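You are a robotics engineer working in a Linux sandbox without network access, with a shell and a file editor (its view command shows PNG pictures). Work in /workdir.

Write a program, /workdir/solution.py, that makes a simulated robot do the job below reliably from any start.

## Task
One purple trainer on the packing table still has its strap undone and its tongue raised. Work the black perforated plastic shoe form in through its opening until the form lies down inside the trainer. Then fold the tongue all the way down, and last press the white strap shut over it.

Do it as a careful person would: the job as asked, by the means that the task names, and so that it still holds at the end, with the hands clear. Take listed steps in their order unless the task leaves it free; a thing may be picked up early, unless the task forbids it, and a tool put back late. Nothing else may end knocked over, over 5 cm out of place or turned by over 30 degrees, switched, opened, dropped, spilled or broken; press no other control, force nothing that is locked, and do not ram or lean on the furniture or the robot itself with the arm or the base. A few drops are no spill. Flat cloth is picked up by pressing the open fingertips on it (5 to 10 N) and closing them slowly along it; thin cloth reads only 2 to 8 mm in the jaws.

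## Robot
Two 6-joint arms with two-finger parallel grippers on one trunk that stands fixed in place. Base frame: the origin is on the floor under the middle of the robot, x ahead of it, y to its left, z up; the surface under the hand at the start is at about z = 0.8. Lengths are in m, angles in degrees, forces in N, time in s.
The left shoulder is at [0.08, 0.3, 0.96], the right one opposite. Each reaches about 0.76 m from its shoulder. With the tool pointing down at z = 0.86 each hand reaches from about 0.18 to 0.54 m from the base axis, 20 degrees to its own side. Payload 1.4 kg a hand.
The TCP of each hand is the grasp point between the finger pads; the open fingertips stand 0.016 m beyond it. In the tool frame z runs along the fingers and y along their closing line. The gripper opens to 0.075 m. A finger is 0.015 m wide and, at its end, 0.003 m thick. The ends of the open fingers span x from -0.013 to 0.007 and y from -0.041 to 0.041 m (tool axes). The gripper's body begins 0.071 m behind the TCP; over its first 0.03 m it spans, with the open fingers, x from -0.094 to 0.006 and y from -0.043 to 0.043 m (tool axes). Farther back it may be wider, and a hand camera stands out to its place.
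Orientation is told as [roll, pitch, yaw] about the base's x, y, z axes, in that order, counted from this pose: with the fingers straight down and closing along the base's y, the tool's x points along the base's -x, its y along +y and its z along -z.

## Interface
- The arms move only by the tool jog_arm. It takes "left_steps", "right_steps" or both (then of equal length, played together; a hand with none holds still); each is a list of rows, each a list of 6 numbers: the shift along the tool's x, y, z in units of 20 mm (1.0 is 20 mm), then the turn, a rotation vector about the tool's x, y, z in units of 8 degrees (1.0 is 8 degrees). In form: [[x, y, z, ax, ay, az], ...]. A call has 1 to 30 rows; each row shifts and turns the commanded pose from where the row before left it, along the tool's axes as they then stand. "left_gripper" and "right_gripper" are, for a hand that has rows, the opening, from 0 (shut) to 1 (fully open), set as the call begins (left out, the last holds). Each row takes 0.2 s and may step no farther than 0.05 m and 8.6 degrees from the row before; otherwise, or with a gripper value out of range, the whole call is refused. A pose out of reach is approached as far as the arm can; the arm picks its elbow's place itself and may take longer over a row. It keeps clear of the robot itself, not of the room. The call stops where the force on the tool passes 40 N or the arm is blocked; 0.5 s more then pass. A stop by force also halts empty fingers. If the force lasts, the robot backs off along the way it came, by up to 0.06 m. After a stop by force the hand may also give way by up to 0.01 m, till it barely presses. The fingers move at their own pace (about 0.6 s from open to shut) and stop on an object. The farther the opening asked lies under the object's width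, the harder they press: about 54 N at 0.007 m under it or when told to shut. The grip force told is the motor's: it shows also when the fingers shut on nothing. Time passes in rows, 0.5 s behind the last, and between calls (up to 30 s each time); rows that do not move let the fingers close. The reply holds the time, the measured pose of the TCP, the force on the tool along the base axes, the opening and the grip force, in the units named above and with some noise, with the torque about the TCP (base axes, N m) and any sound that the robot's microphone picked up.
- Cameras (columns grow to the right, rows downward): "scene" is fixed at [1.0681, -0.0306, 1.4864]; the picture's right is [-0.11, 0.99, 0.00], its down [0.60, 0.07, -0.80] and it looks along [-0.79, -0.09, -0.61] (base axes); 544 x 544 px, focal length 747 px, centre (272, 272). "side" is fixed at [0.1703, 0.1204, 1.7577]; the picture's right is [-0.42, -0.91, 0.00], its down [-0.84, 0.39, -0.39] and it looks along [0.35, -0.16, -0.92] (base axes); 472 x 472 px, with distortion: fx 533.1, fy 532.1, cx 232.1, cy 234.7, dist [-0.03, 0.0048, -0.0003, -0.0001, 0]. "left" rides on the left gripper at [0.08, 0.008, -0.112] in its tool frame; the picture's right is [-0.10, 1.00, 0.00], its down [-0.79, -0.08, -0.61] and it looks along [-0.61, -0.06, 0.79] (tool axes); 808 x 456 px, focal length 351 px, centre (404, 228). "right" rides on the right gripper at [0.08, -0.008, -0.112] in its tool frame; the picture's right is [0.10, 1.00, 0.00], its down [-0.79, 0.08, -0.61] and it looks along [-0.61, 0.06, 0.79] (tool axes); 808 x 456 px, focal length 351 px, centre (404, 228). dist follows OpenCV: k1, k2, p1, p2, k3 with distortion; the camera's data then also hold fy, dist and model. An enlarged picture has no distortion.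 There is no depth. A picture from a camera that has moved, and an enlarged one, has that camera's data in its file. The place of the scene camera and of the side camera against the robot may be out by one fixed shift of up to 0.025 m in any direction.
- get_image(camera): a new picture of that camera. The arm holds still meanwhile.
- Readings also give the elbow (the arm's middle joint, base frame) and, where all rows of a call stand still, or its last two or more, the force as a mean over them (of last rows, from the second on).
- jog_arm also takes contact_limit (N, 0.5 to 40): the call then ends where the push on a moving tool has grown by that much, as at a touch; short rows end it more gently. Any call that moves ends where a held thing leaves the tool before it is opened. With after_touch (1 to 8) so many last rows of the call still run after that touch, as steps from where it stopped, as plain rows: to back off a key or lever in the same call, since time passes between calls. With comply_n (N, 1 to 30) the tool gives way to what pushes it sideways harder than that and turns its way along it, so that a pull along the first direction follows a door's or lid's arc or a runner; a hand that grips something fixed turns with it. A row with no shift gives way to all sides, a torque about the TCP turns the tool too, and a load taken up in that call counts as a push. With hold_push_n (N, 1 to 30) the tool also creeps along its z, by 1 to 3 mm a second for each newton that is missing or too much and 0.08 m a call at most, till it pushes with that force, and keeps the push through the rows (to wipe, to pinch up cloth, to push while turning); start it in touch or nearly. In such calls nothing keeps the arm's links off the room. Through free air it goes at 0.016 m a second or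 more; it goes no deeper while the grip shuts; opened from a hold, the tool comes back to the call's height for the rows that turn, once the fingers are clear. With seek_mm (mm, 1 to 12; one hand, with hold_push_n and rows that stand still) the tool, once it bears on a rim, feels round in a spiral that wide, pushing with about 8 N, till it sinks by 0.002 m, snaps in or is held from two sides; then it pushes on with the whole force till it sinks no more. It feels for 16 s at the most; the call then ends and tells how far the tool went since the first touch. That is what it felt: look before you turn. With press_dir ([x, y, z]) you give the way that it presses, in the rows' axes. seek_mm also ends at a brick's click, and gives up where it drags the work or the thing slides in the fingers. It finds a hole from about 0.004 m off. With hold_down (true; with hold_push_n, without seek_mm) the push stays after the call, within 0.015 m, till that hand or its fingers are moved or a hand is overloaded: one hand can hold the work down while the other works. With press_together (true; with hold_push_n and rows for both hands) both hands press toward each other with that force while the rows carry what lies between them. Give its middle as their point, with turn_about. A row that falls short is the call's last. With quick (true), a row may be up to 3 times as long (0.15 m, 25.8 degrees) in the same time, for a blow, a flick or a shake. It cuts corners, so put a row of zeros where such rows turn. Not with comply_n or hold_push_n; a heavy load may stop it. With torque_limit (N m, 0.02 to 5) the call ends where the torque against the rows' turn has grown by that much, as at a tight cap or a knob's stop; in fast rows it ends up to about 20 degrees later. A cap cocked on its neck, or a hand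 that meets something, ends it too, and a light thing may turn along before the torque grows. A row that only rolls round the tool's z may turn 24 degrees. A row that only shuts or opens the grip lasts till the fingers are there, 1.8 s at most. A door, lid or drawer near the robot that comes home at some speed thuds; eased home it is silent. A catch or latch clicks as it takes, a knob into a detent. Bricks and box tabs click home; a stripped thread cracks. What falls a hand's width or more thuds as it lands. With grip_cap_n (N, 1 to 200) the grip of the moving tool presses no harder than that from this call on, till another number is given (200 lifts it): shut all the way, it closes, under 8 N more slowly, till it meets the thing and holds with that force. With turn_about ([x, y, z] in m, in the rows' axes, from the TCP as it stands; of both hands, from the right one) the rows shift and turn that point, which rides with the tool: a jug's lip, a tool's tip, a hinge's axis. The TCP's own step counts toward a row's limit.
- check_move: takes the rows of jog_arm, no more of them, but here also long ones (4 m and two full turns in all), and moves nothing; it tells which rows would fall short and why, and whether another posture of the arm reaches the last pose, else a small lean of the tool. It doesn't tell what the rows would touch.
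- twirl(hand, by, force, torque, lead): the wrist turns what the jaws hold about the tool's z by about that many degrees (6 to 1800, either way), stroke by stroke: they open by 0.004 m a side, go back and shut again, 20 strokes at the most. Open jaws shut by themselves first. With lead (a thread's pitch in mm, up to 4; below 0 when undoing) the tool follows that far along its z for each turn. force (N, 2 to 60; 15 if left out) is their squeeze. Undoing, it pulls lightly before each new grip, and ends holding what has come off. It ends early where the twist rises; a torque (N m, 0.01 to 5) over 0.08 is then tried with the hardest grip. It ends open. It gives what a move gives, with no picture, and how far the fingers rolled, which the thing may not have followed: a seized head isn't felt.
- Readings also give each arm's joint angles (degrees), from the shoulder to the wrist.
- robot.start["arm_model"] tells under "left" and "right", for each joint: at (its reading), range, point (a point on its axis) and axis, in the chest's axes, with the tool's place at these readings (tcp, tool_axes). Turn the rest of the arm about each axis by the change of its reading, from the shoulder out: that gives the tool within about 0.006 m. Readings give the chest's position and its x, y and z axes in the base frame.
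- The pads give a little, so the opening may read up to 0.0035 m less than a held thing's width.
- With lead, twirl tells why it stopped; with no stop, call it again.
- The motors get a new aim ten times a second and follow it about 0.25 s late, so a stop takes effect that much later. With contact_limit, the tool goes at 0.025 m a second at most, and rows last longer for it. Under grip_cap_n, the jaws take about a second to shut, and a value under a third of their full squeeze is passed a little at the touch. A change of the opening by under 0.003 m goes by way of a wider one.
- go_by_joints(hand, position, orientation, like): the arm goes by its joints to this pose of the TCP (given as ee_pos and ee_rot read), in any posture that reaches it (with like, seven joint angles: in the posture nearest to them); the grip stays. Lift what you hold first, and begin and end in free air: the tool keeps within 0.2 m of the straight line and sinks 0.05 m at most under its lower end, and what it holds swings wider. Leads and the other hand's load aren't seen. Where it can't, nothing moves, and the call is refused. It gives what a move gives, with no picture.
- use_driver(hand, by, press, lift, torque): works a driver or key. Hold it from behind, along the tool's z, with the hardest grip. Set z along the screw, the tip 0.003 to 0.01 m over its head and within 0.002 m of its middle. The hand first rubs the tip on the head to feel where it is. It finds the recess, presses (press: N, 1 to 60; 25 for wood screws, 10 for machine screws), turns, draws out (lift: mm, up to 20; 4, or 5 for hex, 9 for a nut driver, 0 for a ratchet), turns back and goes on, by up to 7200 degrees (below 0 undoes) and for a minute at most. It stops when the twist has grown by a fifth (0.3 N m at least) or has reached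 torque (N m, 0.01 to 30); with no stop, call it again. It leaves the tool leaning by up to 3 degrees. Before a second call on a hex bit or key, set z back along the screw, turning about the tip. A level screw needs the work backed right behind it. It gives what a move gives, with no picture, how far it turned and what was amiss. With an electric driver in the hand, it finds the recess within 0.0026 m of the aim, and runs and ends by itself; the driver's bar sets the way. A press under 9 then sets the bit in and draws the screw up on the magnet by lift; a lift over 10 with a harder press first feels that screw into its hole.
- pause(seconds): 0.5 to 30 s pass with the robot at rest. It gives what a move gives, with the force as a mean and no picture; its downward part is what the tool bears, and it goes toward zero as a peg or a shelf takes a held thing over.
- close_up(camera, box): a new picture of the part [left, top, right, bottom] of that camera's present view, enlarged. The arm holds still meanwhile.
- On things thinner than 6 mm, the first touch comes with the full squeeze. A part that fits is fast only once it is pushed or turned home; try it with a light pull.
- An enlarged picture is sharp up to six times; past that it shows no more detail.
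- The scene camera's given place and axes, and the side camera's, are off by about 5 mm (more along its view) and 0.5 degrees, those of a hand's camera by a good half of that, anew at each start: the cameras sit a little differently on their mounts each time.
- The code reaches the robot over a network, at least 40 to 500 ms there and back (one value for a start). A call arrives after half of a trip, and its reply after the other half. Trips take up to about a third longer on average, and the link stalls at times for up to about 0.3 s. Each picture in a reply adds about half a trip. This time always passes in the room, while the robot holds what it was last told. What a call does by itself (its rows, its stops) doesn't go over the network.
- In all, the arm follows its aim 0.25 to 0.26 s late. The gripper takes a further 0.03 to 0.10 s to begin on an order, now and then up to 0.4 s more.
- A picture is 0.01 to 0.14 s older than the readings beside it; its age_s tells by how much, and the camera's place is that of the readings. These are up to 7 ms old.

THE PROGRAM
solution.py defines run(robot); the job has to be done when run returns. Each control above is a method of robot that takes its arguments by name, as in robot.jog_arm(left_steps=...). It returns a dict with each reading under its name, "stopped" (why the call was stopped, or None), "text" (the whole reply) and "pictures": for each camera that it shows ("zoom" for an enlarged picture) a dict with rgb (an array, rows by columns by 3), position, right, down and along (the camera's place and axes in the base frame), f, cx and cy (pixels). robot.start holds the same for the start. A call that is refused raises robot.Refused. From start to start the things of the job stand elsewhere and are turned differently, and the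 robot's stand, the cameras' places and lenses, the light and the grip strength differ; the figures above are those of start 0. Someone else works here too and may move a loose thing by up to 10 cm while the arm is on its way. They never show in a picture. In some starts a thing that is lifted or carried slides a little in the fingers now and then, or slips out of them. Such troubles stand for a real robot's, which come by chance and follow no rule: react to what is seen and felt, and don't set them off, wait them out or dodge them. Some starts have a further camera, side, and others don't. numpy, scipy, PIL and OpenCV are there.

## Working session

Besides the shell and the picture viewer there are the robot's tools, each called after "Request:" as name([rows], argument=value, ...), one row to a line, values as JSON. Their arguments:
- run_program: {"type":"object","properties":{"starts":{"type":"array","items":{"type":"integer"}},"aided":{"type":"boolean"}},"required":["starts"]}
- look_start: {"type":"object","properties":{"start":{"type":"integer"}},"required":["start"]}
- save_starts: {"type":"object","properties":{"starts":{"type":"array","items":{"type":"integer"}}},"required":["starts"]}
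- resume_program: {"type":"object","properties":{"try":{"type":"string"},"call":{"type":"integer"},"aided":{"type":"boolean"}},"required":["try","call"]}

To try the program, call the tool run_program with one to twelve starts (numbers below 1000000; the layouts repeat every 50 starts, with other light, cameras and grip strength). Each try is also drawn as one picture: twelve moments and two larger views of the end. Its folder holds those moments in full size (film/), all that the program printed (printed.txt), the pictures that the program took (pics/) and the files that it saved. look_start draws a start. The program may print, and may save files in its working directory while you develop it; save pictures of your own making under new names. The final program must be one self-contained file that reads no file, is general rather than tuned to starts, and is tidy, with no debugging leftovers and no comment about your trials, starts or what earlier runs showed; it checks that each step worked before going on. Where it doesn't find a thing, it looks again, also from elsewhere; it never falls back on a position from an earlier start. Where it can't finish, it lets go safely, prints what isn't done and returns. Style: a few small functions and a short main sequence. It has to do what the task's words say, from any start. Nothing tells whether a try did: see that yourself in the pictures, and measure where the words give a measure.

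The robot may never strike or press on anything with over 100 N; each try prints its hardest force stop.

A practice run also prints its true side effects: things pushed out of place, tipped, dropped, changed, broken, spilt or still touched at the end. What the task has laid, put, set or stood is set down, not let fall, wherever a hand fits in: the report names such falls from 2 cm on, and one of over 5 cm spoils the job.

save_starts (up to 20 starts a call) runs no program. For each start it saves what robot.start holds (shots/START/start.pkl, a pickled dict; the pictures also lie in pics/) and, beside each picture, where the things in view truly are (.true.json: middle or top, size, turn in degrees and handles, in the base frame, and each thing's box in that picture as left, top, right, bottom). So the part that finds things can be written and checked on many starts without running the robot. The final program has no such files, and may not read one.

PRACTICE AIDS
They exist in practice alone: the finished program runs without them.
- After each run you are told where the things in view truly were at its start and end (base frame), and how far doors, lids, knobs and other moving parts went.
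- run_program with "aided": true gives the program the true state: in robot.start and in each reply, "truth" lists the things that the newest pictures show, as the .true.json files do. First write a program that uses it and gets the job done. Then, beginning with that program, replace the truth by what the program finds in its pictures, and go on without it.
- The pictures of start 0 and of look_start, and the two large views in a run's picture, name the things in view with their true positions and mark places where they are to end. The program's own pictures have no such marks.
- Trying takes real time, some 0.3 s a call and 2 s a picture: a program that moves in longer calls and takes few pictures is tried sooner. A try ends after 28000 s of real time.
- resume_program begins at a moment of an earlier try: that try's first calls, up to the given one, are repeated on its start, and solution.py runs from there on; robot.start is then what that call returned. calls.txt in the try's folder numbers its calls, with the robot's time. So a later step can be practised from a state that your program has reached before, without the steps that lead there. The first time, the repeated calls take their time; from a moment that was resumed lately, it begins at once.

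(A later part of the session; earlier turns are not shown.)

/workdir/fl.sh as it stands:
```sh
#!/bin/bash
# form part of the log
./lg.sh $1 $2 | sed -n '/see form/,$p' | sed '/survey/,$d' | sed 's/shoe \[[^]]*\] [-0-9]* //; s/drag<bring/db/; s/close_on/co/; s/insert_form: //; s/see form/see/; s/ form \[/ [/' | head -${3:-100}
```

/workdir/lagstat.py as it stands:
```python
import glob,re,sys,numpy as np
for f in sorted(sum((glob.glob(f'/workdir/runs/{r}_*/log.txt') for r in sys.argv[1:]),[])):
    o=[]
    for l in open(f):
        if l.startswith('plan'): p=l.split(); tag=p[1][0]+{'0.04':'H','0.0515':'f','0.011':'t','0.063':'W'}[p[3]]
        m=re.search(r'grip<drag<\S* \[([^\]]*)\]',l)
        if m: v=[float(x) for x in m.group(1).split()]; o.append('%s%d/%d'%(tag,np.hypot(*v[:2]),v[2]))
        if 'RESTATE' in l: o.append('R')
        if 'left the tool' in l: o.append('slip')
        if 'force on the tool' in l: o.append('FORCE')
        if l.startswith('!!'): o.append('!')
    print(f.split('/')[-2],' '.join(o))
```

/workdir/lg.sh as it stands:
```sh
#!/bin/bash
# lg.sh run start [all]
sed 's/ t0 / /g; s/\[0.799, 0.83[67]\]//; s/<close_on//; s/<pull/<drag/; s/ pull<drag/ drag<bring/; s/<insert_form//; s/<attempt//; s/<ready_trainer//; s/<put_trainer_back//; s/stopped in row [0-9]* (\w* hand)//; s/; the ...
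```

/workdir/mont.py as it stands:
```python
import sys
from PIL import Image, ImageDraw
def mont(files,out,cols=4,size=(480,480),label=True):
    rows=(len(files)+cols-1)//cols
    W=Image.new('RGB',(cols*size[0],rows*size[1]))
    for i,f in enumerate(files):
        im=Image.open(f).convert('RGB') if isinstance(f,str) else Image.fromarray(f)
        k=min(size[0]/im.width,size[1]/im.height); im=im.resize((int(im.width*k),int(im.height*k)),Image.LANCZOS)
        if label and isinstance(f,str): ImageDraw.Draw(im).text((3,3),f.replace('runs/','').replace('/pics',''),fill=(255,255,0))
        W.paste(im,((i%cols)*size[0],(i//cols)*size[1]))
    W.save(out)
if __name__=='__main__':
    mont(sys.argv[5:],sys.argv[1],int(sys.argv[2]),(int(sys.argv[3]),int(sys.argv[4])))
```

Request:
run_program(starts=[130,131,132,133,134,135,236,137,138,139], aided=true)

```text
start 130: the program ran to its end; ended at 483 s after 222 calls; force stops 1, the hardest at 40 N; side effects: none; picture: runs/081_start130/film.png
truly, at the start (base frame, m): small shoe form middle [0.506, -0.024, 0.818], turned 66.0 degrees; small purple right trainer middle [0.695, -0.18, 0.852], turned 17.0 degrees; shoe tongue middle [0.686, -0.148, 0.903], turned to 75.0 degrees (shut 0.0, open 75.0); hook-and-loop strap middle [0.637, -0.194, 0.882], turned to 88.0 degrees (shut 0.0, open 88.0); strap end middle [0.618, -0.2, 0.936], turned to 70.4 degrees (shut 0.0, open 70.0); inner side of the collar middle [0.679, -0.22, 0.871], turned to -0.0 degrees (shut 0.0, open 28.0); outer side of the collar middle [0.733, -0.203, 0.871], turned to -0.0 degrees (shut 0.0, open 28.0); check card middle [0.78, 0.19, 0.8], turned -88.0 degrees; outer side of the collar middle [0.815, -0.379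, 0.871], turned to -0.0 degrees (shut 0.0, open 28.0); crepe rubber block middle [0.76, 0.06, 0.81], turned -78.0 degrees; inner side of the collar middle [0.82, -0.435, 0.871], turned to -0.0 degrees (shut 0.0, open 28.0)
truly, at the end (base frame, m): small shoe form middle [0.668, -0.181, 0.84], turned 34.0 degrees; small purple right trainer middle [0.672, -0.189, 0.852], turned 32.0 degrees; shoe tongue middle [0.675, -0.193, 0.879], turned to -0.0 degrees (shut 0.0, open 75.0); hook-and-loop strap middle [0.656, -0.196, 0.883], turned to -0.0 degrees (shut 0.0, open 88.0)
truly, parts that move: shoe tongue turns from 0 (shut) to 75 (open) degrees: 75 at the start, -0 to 75 on the way, -0 at the end; hook-and-loop strap turns from 0 (shut) to 88 (open) degrees: 88 at the start, -0 to 88 on the way, -0 at the end; strap end turns from 0 (shut) to 70 (open) degrees: 70.4 at the start, 70.2 to 70.4 on the way, 70.4 at the end; inner side of the collar turns from 0 (shut) to 28 (open) degrees: -0 at the start, -0 to -0 on the way, -0 at the end; outer side of the collar turns from 0 (shut) to 28 (open) degrees: -0 at the start, -0 to -0 on the way, -0 at the end; outer side of the collar turns from 0 (shut) to 28 (open) degrees: -0 at the start, -0 to -0 on the way, -0 at the end; inner side of the collar turns from 0 (shut) to 28 (open) degrees: -0 at the start, -0 to -0 on the way, -0 at the end; shoe tongue turns from 0 (shut) to 75 (open) degrees: 75 at the start, 75 to 75 on the way, 75 at the end
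insert_form: the trainer is not where it was
insert_form: a place is out of the arm's reach
insert_form: the finger was stopped on its way into the shoe form

start 131: the program ran to its end; ended at 315 s after 159 calls; force stops 0; side effects: none; picture: runs/081_start131/film.png
truly, at the start (base frame, m): small shoe form middle [0.636, 0.221, 0.818], turned -85.0 degrees; small purple right trainer middle [0.559, -0.063, 0.852], turned -160.0 degrees; shoe tongue middle [0.57, -0.095, 0.903], turned to 75.0 degrees (shut 0.0, open 75.0); hook-and-loop strap middle [0.616, -0.045, 0.882], turned to 88.0 degrees (shut 0.0, open 88.0); outer side of the collar middle [0.521, -0.042, 0.871], turned to -0.0 degrees (shut 0.0, open 28.0); inner side of the collar middle [0.574, -0.022, 0.871], turned to -0.0 degrees (shut 0.0, open 28.0); check card middle [0.73, 0.24, 0.8], turned -88.0 degrees; strap end middle [0.636, -0.039, 0.936], turned to 70.4 degrees (shut 0.0, open 70.0); outer side of the collar middle [0.765, -0.329, 0.871], turned to -0.0 degrees (shut 0.0, open 28.0); crepe rubber block middle [0.71, 0.11, 0.81], turned -78.0 degrees; strap end middle [0.802, -0.323, 0.869], turned to -0.0 degrees (shut 0.0, open 70.0); small purple left trainer middle [0.801, -0.355, 0.852], turned -86.0 degrees
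truly, at the end (base frame, m): small shoe form middle [0.564, -0.074, 0.84], turned -159.0 degrees; small purple right trainer middle [0.564, -0.066, 0.852], turned -157.0 degrees; shoe tongue middle [0.562, -0.062, 0.879], turned to -0.0 degrees (shut 0.0, open 75.0); hook-and-loop strap middle [0.581, -0.062, 0.883], turned to -0.0 degrees (shut 0.0, open 88.0)
truly, parts that move: shoe tongue turns from 0 (shut) to 75 (open) degrees: 75 at the start, -0 to 75 on the way, -0 at the end; hook-and-loop strap turns from 0 (shut) to 88 (open) degrees: 88 at the start, -0 to 88 on the way, -0 at the end; outer side of the collar turns from 0 (shut) to 28 (open) degrees: -0 at the start, -0 to -0 on the way, -0 at the end; inner side of the collar turns from 0 (shut) to 28 (open) degrees: -0 at the start, -0 to 14 on the way, -0 at the end; strap end turns from 0 (shut) to 70 (open) degrees: 70.4 at the start, 70.4 to 70.4 on the way, 70.4 at the end; outer side of the collar turns from 0 (shut) to 28 (open) degrees: -0 at the start, -0 to -0 on the way, -0 at the end; strap end turns from 0 (shut) to 70 (open) degrees: -0 at the start, -0 to -0 on the way, -0 at the end; outer side of the collar turns from 0 (shut) to 28 (open) degrees: -0 at the start, -0 to -0 on the way, -0 at the end

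start 132: the program ran to its end; ended at 324 s after 137 calls; force stops 0; side effects: none; picture: runs/081_start132/film.png
truly, at the start (base frame, m): small shoe form middle [0.505, 0.259, 0.818], turned -43.0 degrees; small purple right trainer middle [0.502, -0.08, 0.852], turned -33.0 degrees; shoe tongue middle [0.521, -0.053, 0.903], turned to 75.0 degrees (shut 0.0, open 75.0); hook-and-loop strap middle [0.454, -0.045, 0.882], turned to 88.0 degrees (shut 0.0, open 88.0); outer side of the collar middle [0.508, -0.124, 0.871], turned to -0.0 degrees (shut 0.0, open 28.0); inner side of the collar middle [0.46, -0.093, 0.871], turned to -0.0 degrees (shut 0.0, open 28.0); strap end middle [0.437, -0.034, 0.936], turned to 70.4 degrees (shut 0.0, open 70.0); check card middle [0.73, 0.24, 0.8], turned -88.0 degrees; crepe rubber block middle [0.71, 0.11, 0.81], turned -78.0 degrees
truly, at the end (base frame, m): small shoe form middle [0.507, -0.075, 0.84], turned -37.0 degrees; small purple right trainer middle [0.502, -0.084, 0.852], turned -36.0 degrees; shoe tongue middle [0.5, -0.088, 0.879], turned to -0.0 degrees (shut 0.0, open 75.0); hook-and-loop strap middle [0.489, -0.071, 0.883], turned to -0.0 degrees (shut 0.0, open 88.0); outer side of the collar middle [0.505, -0.128, 0.871], turned to -0.0 degrees (shut 0.0, open 28.0)
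truly, parts that move: shoe tongue turns from 0 (shut) to 75 (open) degrees: 75 at the start, -0 to 75 on the way, -0 at the end; hook-and-loop strap turns from 0 (shut) to 88 (open) degrees: 88 at the start, -0 to 88 on the way, -0 at the end; outer side of the collar turns from 0 (shut) to 28 (open) degrees: -0 at the start, -0 to 6.5 on the way, -0 at the end; inner side of the collar turns from 0 (shut) to 28 (open) degrees: -0 at the start, -0 to 12.1 on the way, -0 at the end; strap end turns from 0 (shut) to 70 (open) degrees: 70.4 at the start, -0 to 70.4 on the way, -0 at the end; top drawer slides from 0 (shut) to 415 (open) mm: 0 at the start, 0 to 0 on the way, 0 at the end; shoe tongue turns from 0 (shut) to 75 (open) degrees: 75 at the start, -0 to 75 on the way, -0 at the end; hook-and-loop strap turns from 0 (shut) to 88 (open) degrees: 87.9 at the start, -0 to 88 on the way, -0 at the end

start 133: the program ran to its end; ended at 317 s after 151 calls; force stops 0; side effects: none; picture: runs/081_start133/film.png
truly, at the start (base frame, m): small shoe form middle [0.521, 0.106, 0.818], turned 8.0 degrees; small purple right trainer middle [0.6, -0.15, 0.852], turned -39.0 degrees; shoe tongue middle [0.621, -0.125, 0.903], turned to 75.0 degrees (shut 0.0, open 75.0); hook-and-loop strap middle [0.555, -0.11, 0.882], turned to 88.0 degrees (shut 0.0, open 88.0); inner side of the collar middle [0.557, -0.159, 0.871], turned to -0.0 degrees (shut 0.0, open 28.0); outer side of the collar middle [0.601, -0.194, 0.871], turned to -0.0 degrees (shut 0.0, open 28.0); strap end middle [0.54, -0.097, 0.936], turned to 70.4 degrees (shut 0.0, open 70.0); check card middle [0.73, 0.19, 0.8], turned -88.0 degrees; outer side of the collar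 middle [0.765, -0.379, 0.871], turned to -0.0 degrees (shut 0.0, open 28.0); crepe rubber block middle [0.71, 0.06, 0.81], turned -78.0 degrees; small purple left trainer middle [0.801, -0.405, 0.852], turned -86.0 degrees; top drawer middle [0.662, 0.58, 0.661], slid to 0.0 (shut 0.0, open 0.415)
truly, at the end (base frame, m): small shoe form middle [0.595, -0.173, 0.842], turned -41.0 degrees; small purple right trainer middle [0.601, -0.159, 0.852], turned -37.0 degrees; shoe tongue middle [0.599, -0.163, 0.879], turned to -0.0 degrees (shut 0.0, open 75.0); hook-and-loop strap middle [0.589, -0.147, 0.883], turned to -0.0 degrees (shut 0.0, open 88.0); inner side of the collar middle [0.558, -0.169, 0.871], turned to -0.0 degrees (shut 0.0, open 28.0)
truly, parts that move: shoe tongue turns from 0 (shut) to 75 (open) degrees: 75 at the start, -0 to 75 on the way, -0 at the end; hook-and-loop strap turns from 0 (shut) to 88 (open) degrees: 88 at the start, -0 to 88 on the way, -0 at the end; inner side of the collar turns from 0 (shut) to 28 (open) degrees: -0 at the start, -0 to 13.7 on the way, -0 at the end; outer side of the collar turns from 0 (shut) to 28 (open) degrees: -0 at the start, -0 to -0 on the way, -0 at the end; strap end turns from 0 (shut) to 70 (open) degrees: 70.4 at the start, -0 to 70.4 on the way, -0 at the end; outer side of the collar turns from 0 (shut) to 28 (open) degrees: -0 at the start, -0 to -0 on the way, -0 at the end; top drawer slides from 0 (shut) to 415 (open) mm: 0 at the start, 0 to 0 on the way, 0 at the end; shoe box lid turns from 0 (shut) to 125 (open) degrees: 108 at the start, 108 to 108 on the way, 108 at the end

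start 134: the program ran to its end; ended at 277 s after 147 calls; force stops 0; side effects: none; picture: runs/081_start134/film.png
truly, at the start (base frame, m): small shoe form middle [0.579, 0.102, 0.818], turned -21.0 degrees; small purple right trainer middle [0.603, -0.255, 0.852], turned -174.0 degrees; shoe tongue middle [0.606, -0.288, 0.903], turned to 75.0 degrees (shut 0.0, open 75.0); hook-and-loop strap middle [0.663, -0.252, 0.882], turned to 88.0 degrees (shut 0.0, open 88.0); outer side of the collar middle [0.571, -0.225, 0.871], turned to -0.0 degrees (shut 0.0, open 28.0); inner side of the collar middle [0.627, -0.219, 0.871], turned to -0.0 degrees (shut 0.0, open 28.0); strap end middle [0.683, -0.25, 0.936], turned to 70.4 degrees (shut 0.0, open 70.0); check card middle [0.73, 0.14, 0.8], turned -88.0 degrees; outer side of the collar middle [0.765, -0.429, 0.871], turned to -0.0 degrees (shut 0.0, open 28.0); top drawer middle [0.662, 0.53, 0.661], slid to 0.0 (shut 0.0, open 0.415); inner side of the collar middle [0.77, -0.485, 0.871], turned to -0.0 degrees (shut 0.0, open 28.0); strap end middle [0.802, -0.423, 0.869], turned to -0.0 degrees (shut 0.0, open 70.0); shoe tongue middle [0.797, -0.455, 0.879], turned to -0.0 degrees (shut 0.0, open 75.0); crepe rubber block middle [0.71, 0.01, 0.81], turned -78.0 degrees; small purple left trainer middle [0.801, -0.455, 0.852], turned -86.0 degrees; hook-and-loop strap middle [0.805, -0.472, 0.883], turned to -0.0 degrees (shut 0.0, open 88.0)
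truly, at the end (base frame, m): small shoe form middle [0.597, -0.265, 0.84], turned -179.0 degrees; small purple right trainer middle [0.598, -0.254, 0.852], turned -179.0 degrees; shoe tongue middle [0.597, -0.25, 0.879], turned to -0.0 degrees (shut 0.0, open 75.0); hook-and-loop strap middle [0.615, -0.257, 0.883], turned to -0.0 degrees (shut 0.0, open 88.0); strap end middle [0.566, -0.258, 0.869], turned to -0.0 degrees (shut 0.0, open 70.0); outer side of the collar middle [0.569, -0.221, 0.871], turned to -0.0 degrees (shut 0.0, open 28.0)
truly, parts that move: shoe tongue turns from 0 (shut) to 75 (open) degrees: 75 at the start, 75 to 75 on the way, 75 at the end; hook-and-loop strap turns from 0 (shut) to 88 (open) degrees: 88 at the start, 88 to 88 on the way, 88 at the end; outer side of the collar turns from 0 (shut) to 28 (open) degrees: -0 at the start, -0 to -0 on the way, -0 at the end; inner side of the collar turns from 0 (shut) to 28 (open) degrees: -0 at the start, -0 to -0 on the way, -0 at the end; strap end turns from 0 (shut) to 70 (open) degrees: 70.4 at the start, 70.4 to 70.4 on the way, 70.4 at the end; outer side of the collar turns from 0 (shut) to 28 (open) degrees: -0 at the start, -0 to -0 on the way, -0 at the end; top drawer slides from 0 (shut) to 415 (open) mm: 0 at the start, 0 to 0 on the way, 0 at the end; inner side of the collar turns from 0 (shut) to 28 (open) degrees: -0 at the start, -0 to -0 on the way, -0 at the end
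insert_form: the fingers have missed the shoe form

start 135: the program ran to its end; ended at 344 s after 166 calls; force stops 0; side effects: none; picture: runs/081_start135/film.png
truly, at the start (base frame, m): small shoe form middle [0.641, 0.181, 0.818], turned 44.0 degrees; small purple right trainer middle [0.652, -0.168, 0.852], turned -87.0 degrees; shoe tongue middle [0.685, -0.167, 0.903], turned to 75.0 degrees (shut 0.0, open 75.0); hook-and-loop strap middle [0.651, -0.109, 0.882], turned to 88.0 degrees (shut 0.0, open 88.0); outer side of the collar middle [0.62, -0.199, 0.871], turned to -0.0 degrees (shut 0.0, open 28.0); inner side of the collar middle [0.617, -0.143, 0.871], turned to -0.0 degrees (shut 0.0, open 28.0); strap end middle [0.65, -0.089, 0.936], turned to 70.4 degrees (shut 0.0, open 70.0); check card middle [0.78, 0.19, 0.8], turned -88.0 degrees; outer side of the collar middle [0.815, -0.379, 0.871], turned to -0.0 degrees (shut 0.0, open 28.0); crepe rubber block middle [0.76, 0.06, 0.81], turned -78.0 degrees; inner side of the collar middle [0.82, -0.435, 0.871], turned to -0.0 degrees (shut 0.0, open 28.0)
truly, at the end (base frame, m): small shoe form middle [0.654, -0.174, 0.84], turned -91.0 degrees; small purple right trainer middle [0.643, -0.174, 0.852], turned -89.0 degrees; shoe tongue middle [0.638, -0.175, 0.879], turned to -0.0 degrees (shut 0.0, open 75.0); hook-and-loop strap middle [0.645, -0.157, 0.883], turned to -0.0 degrees (shut 0.0, open 88.0)
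truly, parts that move: shoe tongue turns from 0 (shut) to 75 (open) degrees: 75 at the start, -0 to 75 on the way, -0 at the end; hook-and-loop strap turns from 0 (shut) to 88 (open) degrees: 88 at the start, -0 to 88 on the way, -0 at the end; outer side of the collar turns from 0 (shut) to 28 (open) degrees: -0 at the start, -0 to -0 on the way, -0 at the end; inner side of the collar turns from 0 (shut) to 28 (open) degrees: -0 at the start, -0 to -0 on the way, -0 at the end; strap end turns from 0 (shut) to 70 (open) degrees: 70.4 at the start, -0 to 70.4 on the way, -0 at the end; outer side of the collar turns from 0 (shut) to 28 (open) degrees: -0 at the start, -0 to -0 on the way, -0 at the end; inner side of the collar turns from 0 (shut) to 28 (open) degrees: -0 at the start, -0 to -0 on the way, -0 at the end; shoe tongue turns from 0 (shut) to 75 (open) degrees: 75 at the start, 75 to 75 on the way, 75 at the end

start 236: the program ran to its end; ended at 372 s after 167 calls; force stops 0; side effects: none; picture: runs/081_start236/film.png
truly, at the start (base frame, m): small shoe form middle [0.685, 0.215, 0.818], turned 9.0 degrees; small purple right trainer middle [0.513, -0.096, 0.852], turned -18.0 degrees; shoe tongue middle [0.524, -0.065, 0.903], turned to 75.0 degrees (shut 0.0, open 75.0); hook-and-loop strap middle [0.457, -0.075, 0.882], turned to 88.0 degrees (shut 0.0, open 88.0); inner side of the collar middle [0.476, -0.119, 0.871], turned to -0.0 degrees (shut 0.0, open 28.0); outer side of the collar middle [0.53, -0.137, 0.871], turned to -0.0 degrees (shut 0.0, open 28.0); strap end middle [0.438, -0.068, 0.936], turned to 70.4 degrees (shut 0.0, open 70.0); check card middle [0.78, 0.24, 0.8], turned -88.0 degrees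; crepe rubber block middle [0.76, 0.11, 0.81], turned -78.0 degrees; outer side of the collar middle [0.815, -0.329, 0.871], turned to -0.0 degrees (shut 0.0, open 28.0); inner side of the collar middle [0.82, -0.385, 0.871], turned to -0.0 degrees (shut 0.0, open 28.0)
truly, at the end (base frame, m): small shoe form middle [0.519, -0.118, 0.839], turned -28.0 degrees; small purple right trainer middle [0.514, -0.13, 0.852], turned -24.0 degrees; shoe tongue middle [0.513, -0.134, 0.879], turned to -0.0 degrees (shut 0.0, open 75.0); hook-and-loop strap middle [0.5, -0.12, 0.883], turned to -0.0 degrees (shut 0.0, open 88.0); inner side of the collar middle [0.475, -0.149, 0.871], turned to -0.0 degrees (shut 0.0, open 28.0); outer side of the collar middle [0.527, -0.172, 0.871], turned to -0.0 degrees (shut 0.0, open 28.0)
truly, parts that move: shoe tongue turns from 0 (shut) to 75 (open) degrees: 75 at the start, -0 to 75 on the way, -0 at the end; hook-and-loop strap turns from 0 (shut) to 88 (open) degrees: 88 at the start, -0 to 88 on the way, -0 at the end; inner side of the collar turns from 0 (shut) to 28 (open) degrees: -0 at the start, -0 to 0.7 on the way, 0.7 at the end; outer side of the collar turns from 0 (shut) to 28 (open) degrees: -0 at the start, -0 to -0 on the way, -0 at the end; strap end turns from 0 (shut) to 70 (open) degrees: 70.4 at the start, -0 to 70.4 on the way, -0 at the end; outer side of the collar turns from 0 (shut) to 28 (open) degrees: -0 at the start, -0 to -0 on the way, -0 at the end; inner side of the collar turns from 0 (shut) to 28 (open) degrees: -0 at the start, -0 to -0 on the way, -0 at the end; inner side of the collar turns from 0 (shut) to 28 (open) degrees: -0 at the start, -0 to -0 on the way, -0 at the end

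start 137: the program ran to its end; ended at 300 s after 142 calls; force stops 0; side effects: none; picture: runs/081_start137/film.png
truly, at the start (base frame, m): small shoe form middle [0.549, 0.177, 0.818], turned 99.0 degrees; small purple right trainer middle [0.479, -0.127, 0.852], turned 154.0 degrees; shoe tongue middle [0.463, -0.157, 0.903], turned to 75.0 degrees (shut 0.0, open 75.0); hook-and-loop strap middle [0.531, -0.156, 0.882], turned to 88.0 degrees (shut 0.0, open 88.0); strap end middle [0.549, -0.166, 0.936], turned to 70.4 degrees (shut 0.0, open 70.0); inner side of the collar middle [0.518, -0.109, 0.871], turned to -0.0 degrees (shut 0.0, open 28.0); outer side of the collar middle [0.467, -0.085, 0.871], turned to -0.0 degrees (shut 0.0, open 28.0); check card middle [0.68, 0.24, 0.8], turned -88.0 degrees; outer side of the collar middle [0.715, -0.329, 0.871], turned to -0.0 degrees (shut 0.0, open 28.0); inner side of the collar middle [0.72, -0.385, 0.871], turned to -0.0 degrees (shut 0.0, open 28.0); crepe rubber block middle [0.66, 0.11, 0.81], turned -78.0 degrees; shoe tongue middle [0.747, -0.355, 0.879], turned to -0.0 degrees (shut 0.0, open 75.0); strap end middle [0.752, -0.323, 0.869], turned to -0.0 degrees (shut 0.0, open 70.0); small purple left trainer middle [0.751, -0.355, 0.852], turned -86.0 degrees; hook-and-loop strap middle [0.755, -0.372, 0.883], turned to -0.0 degrees (shut 0.0, open 88.0); rubber stamp middle [0.82, 0.29, 0.838], turned -85.0 degrees
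truly, at the end (base frame, m): small shoe form middle [0.476, -0.141, 0.84], turned 156.0 degrees; small purple right trainer middle [0.481, -0.134, 0.852], turned 154.0 degrees; shoe tongue middle [0.482, -0.129, 0.879], turned to -0.0 degrees (shut 0.0, open 75.0); hook-and-loop strap middle [0.495, -0.143, 0.883], turned to -0.0 degrees (shut 0.0, open 88.0); strap end middle [0.451, -0.122, 0.869], turned to -0.0 degrees (shut 0.0, open 70.0)
truly, parts that move: shoe tongue turns from 0 (shut) to 75 (open) degrees: 75 at the start, 75 to 75 on the way, 75 at the end; hook-and-loop strap turns from 0 (shut) to 88 (open) degrees: 88 at the start, 88 to 88 on the way, 88 at the end; strap end turns from 0 (shut) to 70 (open) degrees: 70.4 at the start, 70.4 to 70.4 on the way, 70.4 at the end; inner side of the collar turns from 0 (shut) to 28 (open) degrees: -0 at the start, -0 to -0 on the way, -0 at the end; outer side of the collar turns from 0 (shut) to 28 (open) degrees: -0 at the start, -0 to -0 on the way, -0 at the end; outer side of the collar turns from 0 (shut) to 28 (open) degrees: -0 at the start, -0 to -0 on the way, -0 at the end; inner side of the collar turns from 0 (shut) to 28 (open) degrees: -0 at the start, -0 to -0 on the way, -0 at the end; shoe tongue turns from 0 (shut) to 75 (open) degrees: -0 at the start, -0 to -0 on the way, -0 at the end

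start 138: the program ran to its end; ended at 295 s after 144 calls; force stops 0; side effects: none; picture: runs/081_start138/film.png
truly, at the start (base frame, m): small shoe form middle [0.554, 0.173, 0.818], turned 86.0 degrees; small purple right trainer middle [0.451, -0.178, 0.852], turned 33.0 degrees; shoe tongue middle [0.434, -0.15, 0.903], turned to 75.0 degrees (shut 0.0, open 75.0); hook-and-loop strap middle [0.4, -0.209, 0.882], turned to 88.0 degrees (shut 0.0, open 88.0); inner side of the collar middle [0.447, -0.222, 0.871], turned to -0.0 degrees (shut 0.0, open 28.0); strap end middle [0.383, -0.22, 0.936], turned to 70.4 degrees (shut 0.0, open 70.0); outer side of the collar middle [0.494, -0.19, 0.871], turned to -0.0 degrees (shut 0.0, open 28.0); check card middle [0.68, 0.24, 0.8], turned -88.0 degrees; outer side of the collar middle [0.715, -0.329, 0.871], turned to -0.0 degrees (shut 0.0, open 28.0); inner side of the collar middle [0.72, -0.385, 0.871], turned to -0.0 degrees (shut 0.0, open 28.0); crepe rubber block middle [0.66, 0.11, 0.81], turned -78.0 degrees; shoe tongue middle [0.747, -0.355, 0.879], turned to -0.0 degrees (shut 0.0, open 75.0); strap end middle [0.752, -0.323, 0.869], turned to -0.0 degrees (shut 0.0, open 70.0); small purple left trainer middle [0.751, -0.355, 0.852], turned -86.0 degrees; hook-and-loop strap middle [0.755, -0.372, 0.883], turned to -0.0 degrees (shut 0.0, open 88.0); rubber stamp middle [0.82, 0.29, 0.838], turned -85.0 degrees
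truly, at the end (base frame, m): small shoe form middle [0.452, -0.176, 0.84], turned 29.0 degrees; small purple right trainer middle [0.453, -0.184, 0.852], turned 34.0 degrees; shoe tongue middle [0.456, -0.187, 0.879], turned to -0.0 degrees (shut 0.0, open 75.0); hook-and-loop strap middle [0.437, -0.191, 0.883], turned to -0.0 degrees (shut 0.0, open 88.0); inner side of the collar middle [0.449, -0.227, 0.871], turned to -0.0 degrees (shut 0.0, open 28.0); outer side of the collar middle [0.496, -0.196, 0.871], turned to -0.0 degrees (shut 0.0, open 28.0); strap end middle [0.478, -0.164, 0.869], turned to -0.0 degrees (shut 0.0, open 70.0)
truly, parts that move: shoe tongue turns from 0 (shut) to 75 (open) degrees: 75 at the start, 75 to 75 on the way, 75 at the end; hook-and-loop strap turns from 0 (shut) to 88 (open) degrees: 88 at the start, 88 to 88 on the way, 88 at the end; inner side of the collar turns from 0 (shut) to 28 (open) degrees: -0 at the start, -0 to -0 on the way, -0 at the end; strap end turns from 0 (shut) to 70 (open) degrees: 70.4 at the start, 70.4 to 70.4 on the way, 70.4 at the end; outer side of the collar turns from 0 (shut) to 28 (open) degrees: -0 at the start, -0 to -0 on the way, -0 at the end; outer side of the collar turns from 0 (shut) to 28 (open) degrees: -0 at the start, -0 to -0 on the way, -0 at the end; inner side of the collar turns from 0 (shut) to 28 (open) degrees: -0 at the start, -0 to -0 on the way, -0 at the end; shoe tongue turns from 0 (shut) to 75 (open) degrees: -0 at the start, -0 to -0 on the way, -0 at the end

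start 139: the program ran to its end; ended at 363 s after 189 calls; force stops 0; side effects: none; picture: runs/081_start139/film.png
truly, at the start (base frame, m): small shoe form middle [0.535, 0.236, 0.818], turned -124.0 degrees; small purple right trainer middle [0.617, -0.05, 0.852], turned 46.0 degrees; shoe tongue middle [0.594, -0.026, 0.903], turned to 75.0 degrees (shut 0.0, open 75.0); hook-and-loop strap middle [0.574, -0.091, 0.882], turned to 88.0 degrees (shut 0.0, open 88.0); strap end middle [0.559, -0.105, 0.936], turned to 70.4 degrees (shut 0.0, open 70.0); inner side of the collar middle [0.622, -0.093, 0.871], turned to -0.0 degrees (shut 0.0, open 28.0); check card middle [0.73, 0.24, 0.8], turned -88.0 degrees; outer side of the collar middle [0.661, -0.052, 0.871], turned to -0.0 degrees (shut 0.0, open 28.0); crepe rubber block middle [0.71, 0.11, 0.81], turned -78.0 degrees
truly, at the end (base frame, m): small shoe form middle [0.613, -0.061, 0.84], turned 40.0 degrees; small purple right trainer middle [0.619, -0.07, 0.852], turned 43.0 degrees; shoe tongue middle [0.623, -0.073, 0.879], turned to -0.0 degrees (shut 0.0, open 75.0); hook-and-loop strap middle [0.605, -0.08, 0.883], turned to -0.0 degrees (shut 0.0, open 88.0)
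truly, parts that move: shoe tongue turns from 0 (shut) to 75 (open) degrees: 75 at the start, -0 to 75 on the way, -0 at the end; hook-and-loop strap turns from 0 (shut) to 88 (open) degrees: 88 at the start, -0 to 88 on the way, -0 at the end; strap end turns from 0 (shut) to 70 (open) degrees: 70.4 at the start, -0 to 70.4 on the way, -0 at the end; inner side of the collar turns from 0 (shut) to 28 (open) degrees: -0 at the start, -0 to 12.5 on the way, -0 at the end; outer side of the collar turns from 0 (shut) to 28 (open) degrees: -0 at the start, -0 to 9.9 on the way, -0 at the end; shoe box lid turns from 0 (shut) to 125 (open) degrees: 108 at the start, 108 to 108 on the way, 108 at the end; shoe tongue turns from 0 (shut) to 75 (open) degrees: 74.6 at the start, 74.6 to 74.6 on the way, 74.6 at the end; hook-and-loop strap turns from 0 (shut) to 88 (open) degrees: 88 at the start, 88 to 88 on the way, 88 at the end
insert_form: the shoe form is not where it was
```

```bash
cd /workdir && python3 lagstat.py 081; ./lg.sh 081 130 | sed '/seat/,$d' | grep -v 'rgb\|colour' | sed 's/drag<bring/db/; s/close_on/co/; s/see form/see/' | awk 'NR<22 || NR>38' | cut -c1-150; echo; ./lg.sh 081 236 | sed 's/ form \[.*//' | (head -8; tail -8)
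```

```text
081_start130 slip rt0/0 ! rt3/-6 ! rt13/3 rf9/4 lf4/10 FORCE ! rW7/2 rW8/4 R
081_start131 rt1/0 lf8/4 slip lf3/1 lf6/9 R rt0/1
081_start132 rt3/0 lf16/16 R slip rt3/0
081_start133 rt4/0 lf4/6 lf3/7 rt3/0
081_start134 rt6/4 R lf1/0 ! lf13/19 slip R rt4/5
081_start135 rt2/0 lf3/3 lf2/6 lf1/4 rt5/-1
081_start137 rt0/-1 lf7/8 lf3/6 slip rW6/2
081_start138 rt2/0 lf3/6 lf4/8 slip rW1/1
081_start139 rt3/-2 rt1/0 lf3/9 ! rf3/5 rW13/1 rt9/1
081_start236 rt6/0 lH7/9 lf6/8 lf5/8 rt1/2
 see trainer .95 [16.3 -3 0.1 -0 0 -0.1]
plan right w .011 cost 9.6 to [.561 -.236] 17.0
22s r travel<hover [2 -1.1 1.9] w41 F-1 | shoe [.695 -.18] 17 form [-135 204 18] y49 
 see trainer .62 [-5.2 -0.7 -2.7 -0.3 0.9 0.6]
 see Ztrainer .64 [-3.8 -0.9 -3.5 -0.4 0.5 0.2]
 see trainer .57 [-1.8 -3.6 -2.8 -0.5 0.5 -0.4]
34s r grip<drag [2.9 -1.5 6.1] w12 F0 | shoe [.683 -.183] -4 form [-188 146 18] y70 
36s r db [0 0 0] w3 F-0 : the held thing left the tool| shoe [.688 -.191 .861] -12 t8 form [-213 126 18] y78 
38s r grip<db [0.3 -0.5 0.5] w41 F-2 | shoe [.689 -.191] -13 form [-216 122 18] y79 
plan right w .011 cost 9.6 to [.561 -.234] 17.0
 see trainer .45 [-16.9 -16.8 -7.5 -0.4 -0 18.4]
 see Ztrainer .41 [-24.5 -17.1 -2 -0.7 -0 18.8]
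!! insert_form: the trainer is not where it was
 see trainer .95 [16 -4.8 -0.1 -0 -0 0.5]
plan right w .011 cost 10.5 to [.52 -.25] -7.0
 see trainer .78 [-0.8 -2.4 -3.4 -0.8 1.1 -0.2]
 see trainer .59 [0.2 -4.8 -3.2 -0.6 1 0.5]
77s r grip<drag [2.2 1.1 1.3] w20 F2 | shoe [.706 -.208 .854] -32 t4 form [-267 50 18] y98 ci 14.6
81s r db [-3.4 -2.1 -6.2] w8 F-1 | shoe [.523 -.251 .864] -10 t36 form [-56 221 18] y76 ci 2.0
84s r grip<db [-3.3 -1.8 -6.2] w41 F-0 | shoe [.537 -.254 .862] -11 t23 form [-74 220 18] y77 ci 0.7
86s r db [1.5 -0.4 -1.6] w41 F-2 | shoe [.544 -.263] -25 form [-135 201 18] y91 st 87.2
167s r grip<drag [2.4 -0.8 1.6] w51 F0 | shoe [.503 -.33] 176 form [17 -308 18] y-111 t1 
173s r db [6.5 5.5 5.9] w50 F1 | shoe [.503 -.33] 176 form [14 -392 18] y-16 
174s r db [10.3 8.6 6.2] w50 F2 | shoe [.503 -.33] 176 form [16 -390 18] y-17 
176s r grip<db [5.9 7.1 4.7] w75 F1 | shoe [.503 -.33] 176 form [16 -390 18] y-16 
plan left w .0515 cost 1 to [.505 -.08 ] -143.0
 see .92 [2 -19.8 -0.9 -1 0.1 -0.6]
 see .71 [2.1 -19.4 6.8 -62.1 -167.9 -11.5]
 see .76 [1.4 -15.1 0.5 -1.1 0.1 -0.7]
212s l grip<drag [-0.2 0.1 2.5] w52 F2 | shoe [.503 -.33] 176 form [16 -390 18] y-17 t1 
218s l db [1.7 -2.4 8.6] w52 F1 | shoe [.503 -.33] 176 form [17 -266 18] y40 
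220s l grip<db [3.2 -2.8 10.1] w75 F2 | 
244s r grip<survey<survey [0.6 -0.9 -3 ] w75 F-3 | 
 see trainer .89 [-5.1 -2.2 -0.7 0.1 1.3 -0.1]
 see 1.00 [2 -2.5 3.3 -0 0.1 -0.3]
 see 1.00 [5.2 -6.9 4.8 108.8 -140.8 -17.6]
 see .90 [2.7 -1.7 4.6 -0 0.2 0 ]
261s r pick_form<fetch_form [0 0 0] w18 F0 : the force on the tool passed its limit | shoe [.503 -.33] 176 form [16 -266 18] y40 
264s r grip<slip_out<pick_form [0.9 1.6 0.8] w20 F0 | shoe [.503 -.33] 176 form [16 -266 18] y41 
!! insert_form: the finger was stopped on its way into the form
276s r grip<survey<survey [-0.2 0.4 -1 ] w75 F-0 | 
 see trainer .90 [-5.4 -4.4 -1.5 0.1 1.2 -0.4]
 see .96 [1.2 -2.6 3 -0.5 -0.3 -0.2]
 see .77 [3.4 -5.6 6.7 108.9 -141.3 -16 ]
 see .87 [2.7 -2.3 4.1 -0.4 -0.3 -0.3]
292s r pick_form<fetch_form [-0.8 -0.6 0 ] w18 F-3 | shoe [.503 -.33] 176 form [9 -257 18] y44 
295s r grip<pinch<pick_form [-0.5 -1 -0.6] w0 F-1 | shoe [.503 -.33] 176 form [8 -258 18] y40 t1 
298s r grip<pinch<pick_form [-0.5 -1 -0.5] w0 F-0 | shoe [.503 -.33] 176 form [8 -258 19] y40 t1 [0.8 .837]
301s r carry_form<fetch_form [-0.7 0.1 -0.6] w0 F-3 | shoe [.503 -.33] 176 form [20 -263 147] y34 t15 [.915 .98]
 see .98 [4.8 -1 133.1 12.1 3.1 1.7]
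306s r lead_form<enter [-0.7 -0.9 0.6] w0 F-3 | shoe [.503 -.33] 176 form [-41 -63 166] y-9 t33 [.92 1.012]
 see trainer .73 [-4.4 -5.3 -1.5 0.1 1.2 -0.6]
307s r lead_form<enter [0.7 0.3 1.3] w0 F-3 | shoe [.503 -.33] 176 form [-44 -64 166] y-10 t33 [.92 1.012]
 see trainer .82 [-4 -5.5 -1.5 0.2 1.2 -0.3]
 see .90 [2.7 1.7 150.4 36.5 -7.8 5 ]
318s r lead_form<enter [3.8 5.7 5.3] w0 F3 | shoe [.504 -.333] 177 form [3 10 60] y-5 t27 [.817 .902]
321s r grip<carry_form<fetch_form [3.4 2.9 4 ] w10 F2 | shoe [.505 -.334] 177 form [4 15 57] y-2 t23 [.816 .897]
326s r lead_form<carry_form [-0.8 -0.2 -1.4] w10 F-2 | shoe [.505 -.334] 177 form [2 9 40] y2 t2 [.819 .86]
335s r grip<survey<survey [-1.4 0.9 2.7] w75 F-0 | 
 see trainer .92 [-5.6 -4.3 -1.1 -0 1.1 -0.2]
339s r grip<press<press [-1.5 0.7 2.7] w15 F-1 | 
345s r trace<press [-0 -34 57] w15 F15 | shoe [.505 -.334] 177 form [1 9 40] y2 t2 [.819 .86]
347s r trace<press [1 -31 63] w15 F0 | shoe [.505 -.334] 177 form [2 9 40] y2 t2 [.819 .86]

 see trainer .92 [7.4 2.1 0.2 -0.1 0.1 -0.5]
plan right w .011 cost 0.8 to [.505 -.33 ] 178.0
22s r travel<hover [-0.7 -0.1 0.5] w41 F0 | shoe [.513 -.096] -18
 see trainer .59 [-2.6 -2.8 3.2 -0.5 1.6 0.2]
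 see Ztrainer .84 [-2.5 -3.7 4.1 -0.7 1.4 0.3]
 see trainer .65 [-0.5 -5.3 2.9 -0.6 1.4 -0.1]
33s r grip<drag [-1.5 -0.4 -0.9] w8 F2 | shoe [.513 -.096] -18 t1
45s r drag<bring [1.5 2.1 -0.8] w8 F-1 | shoe [.507 -.33] 179
 see trainer .69 [-5.2 -0.6 4.8 -1 0.6 -0.3]
 see Ztrainer .74 [-5.2 -0.3 5.4 -1 0.9 0.2]
 see trainer .60 [-4.5 0.1 5.7 -1.2 0.8 -0.2]
343s r grip<drag [5.4 0.6 -1 ] w8 F-0 | shoe [.506 -.335 .855] -178 t5
354s r drag<bring [1.8 -2.1 1.4] w8 F2 | shoe [.509 -.129 .855] -23 t5
357s r grip<drag<bring [-0.5 -1.2 2.1] w41 F1 | shoe [.514 -.13] -24
 see trainer .54 [1.8 0.6 11.9 1.7 -1.1 0.3]
 see Ztrainer .67 [-1.7 -2.3 4.3 -0.3 1.2 0.1]
```

```bash
cd /workdir && ./lg.sh 081 133 | sed -n '/pinch/,/strap/p' | grep -v 'rgb' | sed 's/shoe \[[^]]*\] [-0-9]* //'; ./fl.sh 081 134 14
```

```text
158s r grip<pinch<pick_form [-0.1 -0.5 -0.3] w1 F-0 | form [12 -238 20] y42 t4 [.799 .842]
161s r grip<pinch<pick_form [-0 -0.5 -0.2] w1 F0 | 
163s r carry_form<fetch_form [-0 -0.9 -2 ] w1 F-3 | form [25 -240 141] y37 t11 [.912 .971]
 see form .94 [-3.2 10.5 130.3 16.4 6.3 2.2]
168s r lead_form<enter [-0.1 -0.7 0.5] w1 F-5 | form [-46 -64 165] y-10 t29 [.921 1.009]
 see trainer .83 [5.4 7.9 0.1 -0.5 -1.5 -0.7]
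169s r lead_form<enter [-0.8 -1 0.6] w1 F-3 | form [-44 -67 165] y-10 t29 [.922 1.009]
 see trainer .82 [5.2 10.4 -0.3 -0.6 -1.5 -0.6]
 see form .92 [4.4 15.3 150.5 42.4 -7.7 10.3]
180s r lead_form<enter [19 15.8 30.9] w1 F10 | t9 form [3 -12 83] y-15 t26 [.84 .925] ci 5.1
182s r grip<carry_form<fetch_form [14.2 5.4 25.3] w9 F8 | form [14 -12 68] y-45 t51 [.811 .925] st 87.4
187s r lead_form<carry_form [-0.7 -2 -0.8] w10 F0 | form [5 -14 45] y-8 t10 [.822 .868] st 87.4
195s r grip<survey<survey [0.2 -0.2 -0.5] w75 F0 | 
 see trainer .92 [6.3 1.3 1.7 -0.5 -1.3 -0.5]
colour black
198s r grip<press<press [0.9 0.2 -0.9] w16 F1 | 
204s r trace<press [-2 -34 57] w16 F15 | form [5 -14 44] y-8 t8 [.822 .867] st 87.5
205s r trace<press [1 -31 65] w16 F0 | form [5 -14 44] y-8 t8 [.821 .868] st 87.5
seat 57
212s r grip<survey<survey [-0.2 1.1 0.6] w75 F1 | 
 see trainer .91 [7.2 2.1 1.6 -0.8 -1.6 -0.5]
colour black
215s r grip<press<press [-0.2 1.1 0.5] w20 F0 | 
224s r trace<press [-0 -12 89] w20 F13 | form [5 -13 44] y-7 t8 [.819 .869] tg -0 st 87.5
226s r trace<press [0 -13 96] w20 F-3 | form [5 -13 44] y-7 t8 [.819 .869] tg -0 st 87.6
tongue 88
229s r grip<press<press [1.4 -0.6 1.9] w10 F0 | 
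233s r trace<press [-2 -7 96] w10 F16 | form [5 -13 44] y-7 t8 [.819 .869] tg -0 st 87.6
tongue 95
240s r grip<survey<survey [0.2 0.4 0.7] w75 F-3 | 
 see trainer .80 [5.8 1.5 2.1 -1.2 -0.3 -0.1]
colour purple
244s r grip<survey<survey [0.3 0 -0.9] w75 F-2 | 
 see trainer .81 [6 1.5 2.1 -1.4 -0.4 -0.1]
colour purple
247s r grip<press<press [0.5 0 -1.1] w0 F-2 | 
260s r trace<press [8 4 90] w0 F17 | form [5 -13 44] y-7 t8 [.819 .868] tg -0 st -0.0
261s r trace<press [16 3 97] w0 F-1 | form [5 -13 44] y-7 t8 [.819 .869] tg -0 st -0.0
strap 90
 see .93 [1.1 14.2 -0.3 -0 0 0.4]
plan left w .0515 cost 4 to [0.5 .116] -21.0
54s l travel<hover [2.4 -1.1 8.4] w75 F2 | [-73 -434 18] y158 
RESTATE [2.4 -1.1 8.4 -0.7 -1.4 -0.2] [-0.3 0.2 4.3 -0.1 -0.4 -0.1]
 see .52 [-12.9 45 -5.8 0.2 -0.1 11 ]
 see .80 [-6.4 64.9 7 69.7 164.1 -14.5]
56s l db [2.9 0.1 0.7] w75 F1 | [-57 -507 18] y156 
 see .66 [5.8 -3.1 6.8 75.3 161.6 -14.4]
63s l co<drag [-2.5 -1.6 -2.4] w75 F-0 | [-53 -508 18] y155 
67s l grip<drag [-1.5 -1.3 1.5] w39 F1 | 
69s l grip<db [-0.4 -1.5 0.3] w75 F-0 | 
!! the fingers have missed the form
plan left w .0515 cost 2 to [.505 -.08 ] -143.0
 see .91 [6.1 -7.6 3.1 -0.2 0.2 -1.3]
```

```bash
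cd /workdir/runs && ls 081_start130/film; python3 /workdir/mont.py /tmp/m.png 2 700 395 081_start130/d04_iner.png 081_start130/d09_iner.png 079_start80/d04_iner.png 077_start30/d04_iner.png; cd ..; ./lg.sh 081 130 | sed -n '22,36p' | sed 's/ form \[.*//'
```

```text
00_0s.png
01_25s.png
02_43s.png
03_76s.png
04_107s.png
05_135s.png
06_162s.png
07_207s.png
08_265s.png
09_335s.png
10_394s.png
11_483s.png
plan right w .011 cost 0.3 to [.505 -.33 ] 178.0
 see trainer .66 [0.9 11.2 4.9 1.5 -0.5 1.9]
 see Ztrainer .56 [-1.2 23.3 17.3 2.6 -1 5.8]
!! insert_form: a place is out of the arm's reach
plan right w .011 cost 0.8 to [.505 -.33 ] 178.0
 see trainer .81 [-3.9 -4.8 -1.6 -0.8 1.2 0.1]
 see trainer .62 [-3.6 -3.3 -2.7 -0.4 1.2 -0.3]
120s r grip<drag [-0.7 2.1 -1.1] w8 F0 | shoe [.546 -.266 .853] -28 t2
129s r drag<bring [6.7 5.4 -0.5] w8 F0 | shoe [.508 -.326] 177
130s r drag<bring [7.3 3.9 -0.9] w8 F1 | shoe [.502 -.333] 176
133s r grip<drag<bring [13.1 4.9 3.3] w41 F0 | shoe [.501 -.332] 178
135s r drag<bring [0.5 -0.7 -5.3] w41 F-1 | shoe [.503 -.33] 176
 see form .99 [15.1 -2 -0.2 0 -0 0.2]
plan right w .0515 cost 2 to [.51 .05] 161.0
 see form 1.00 [-1.9 1.5 -2.5 -0 -0.1 0.4]
```

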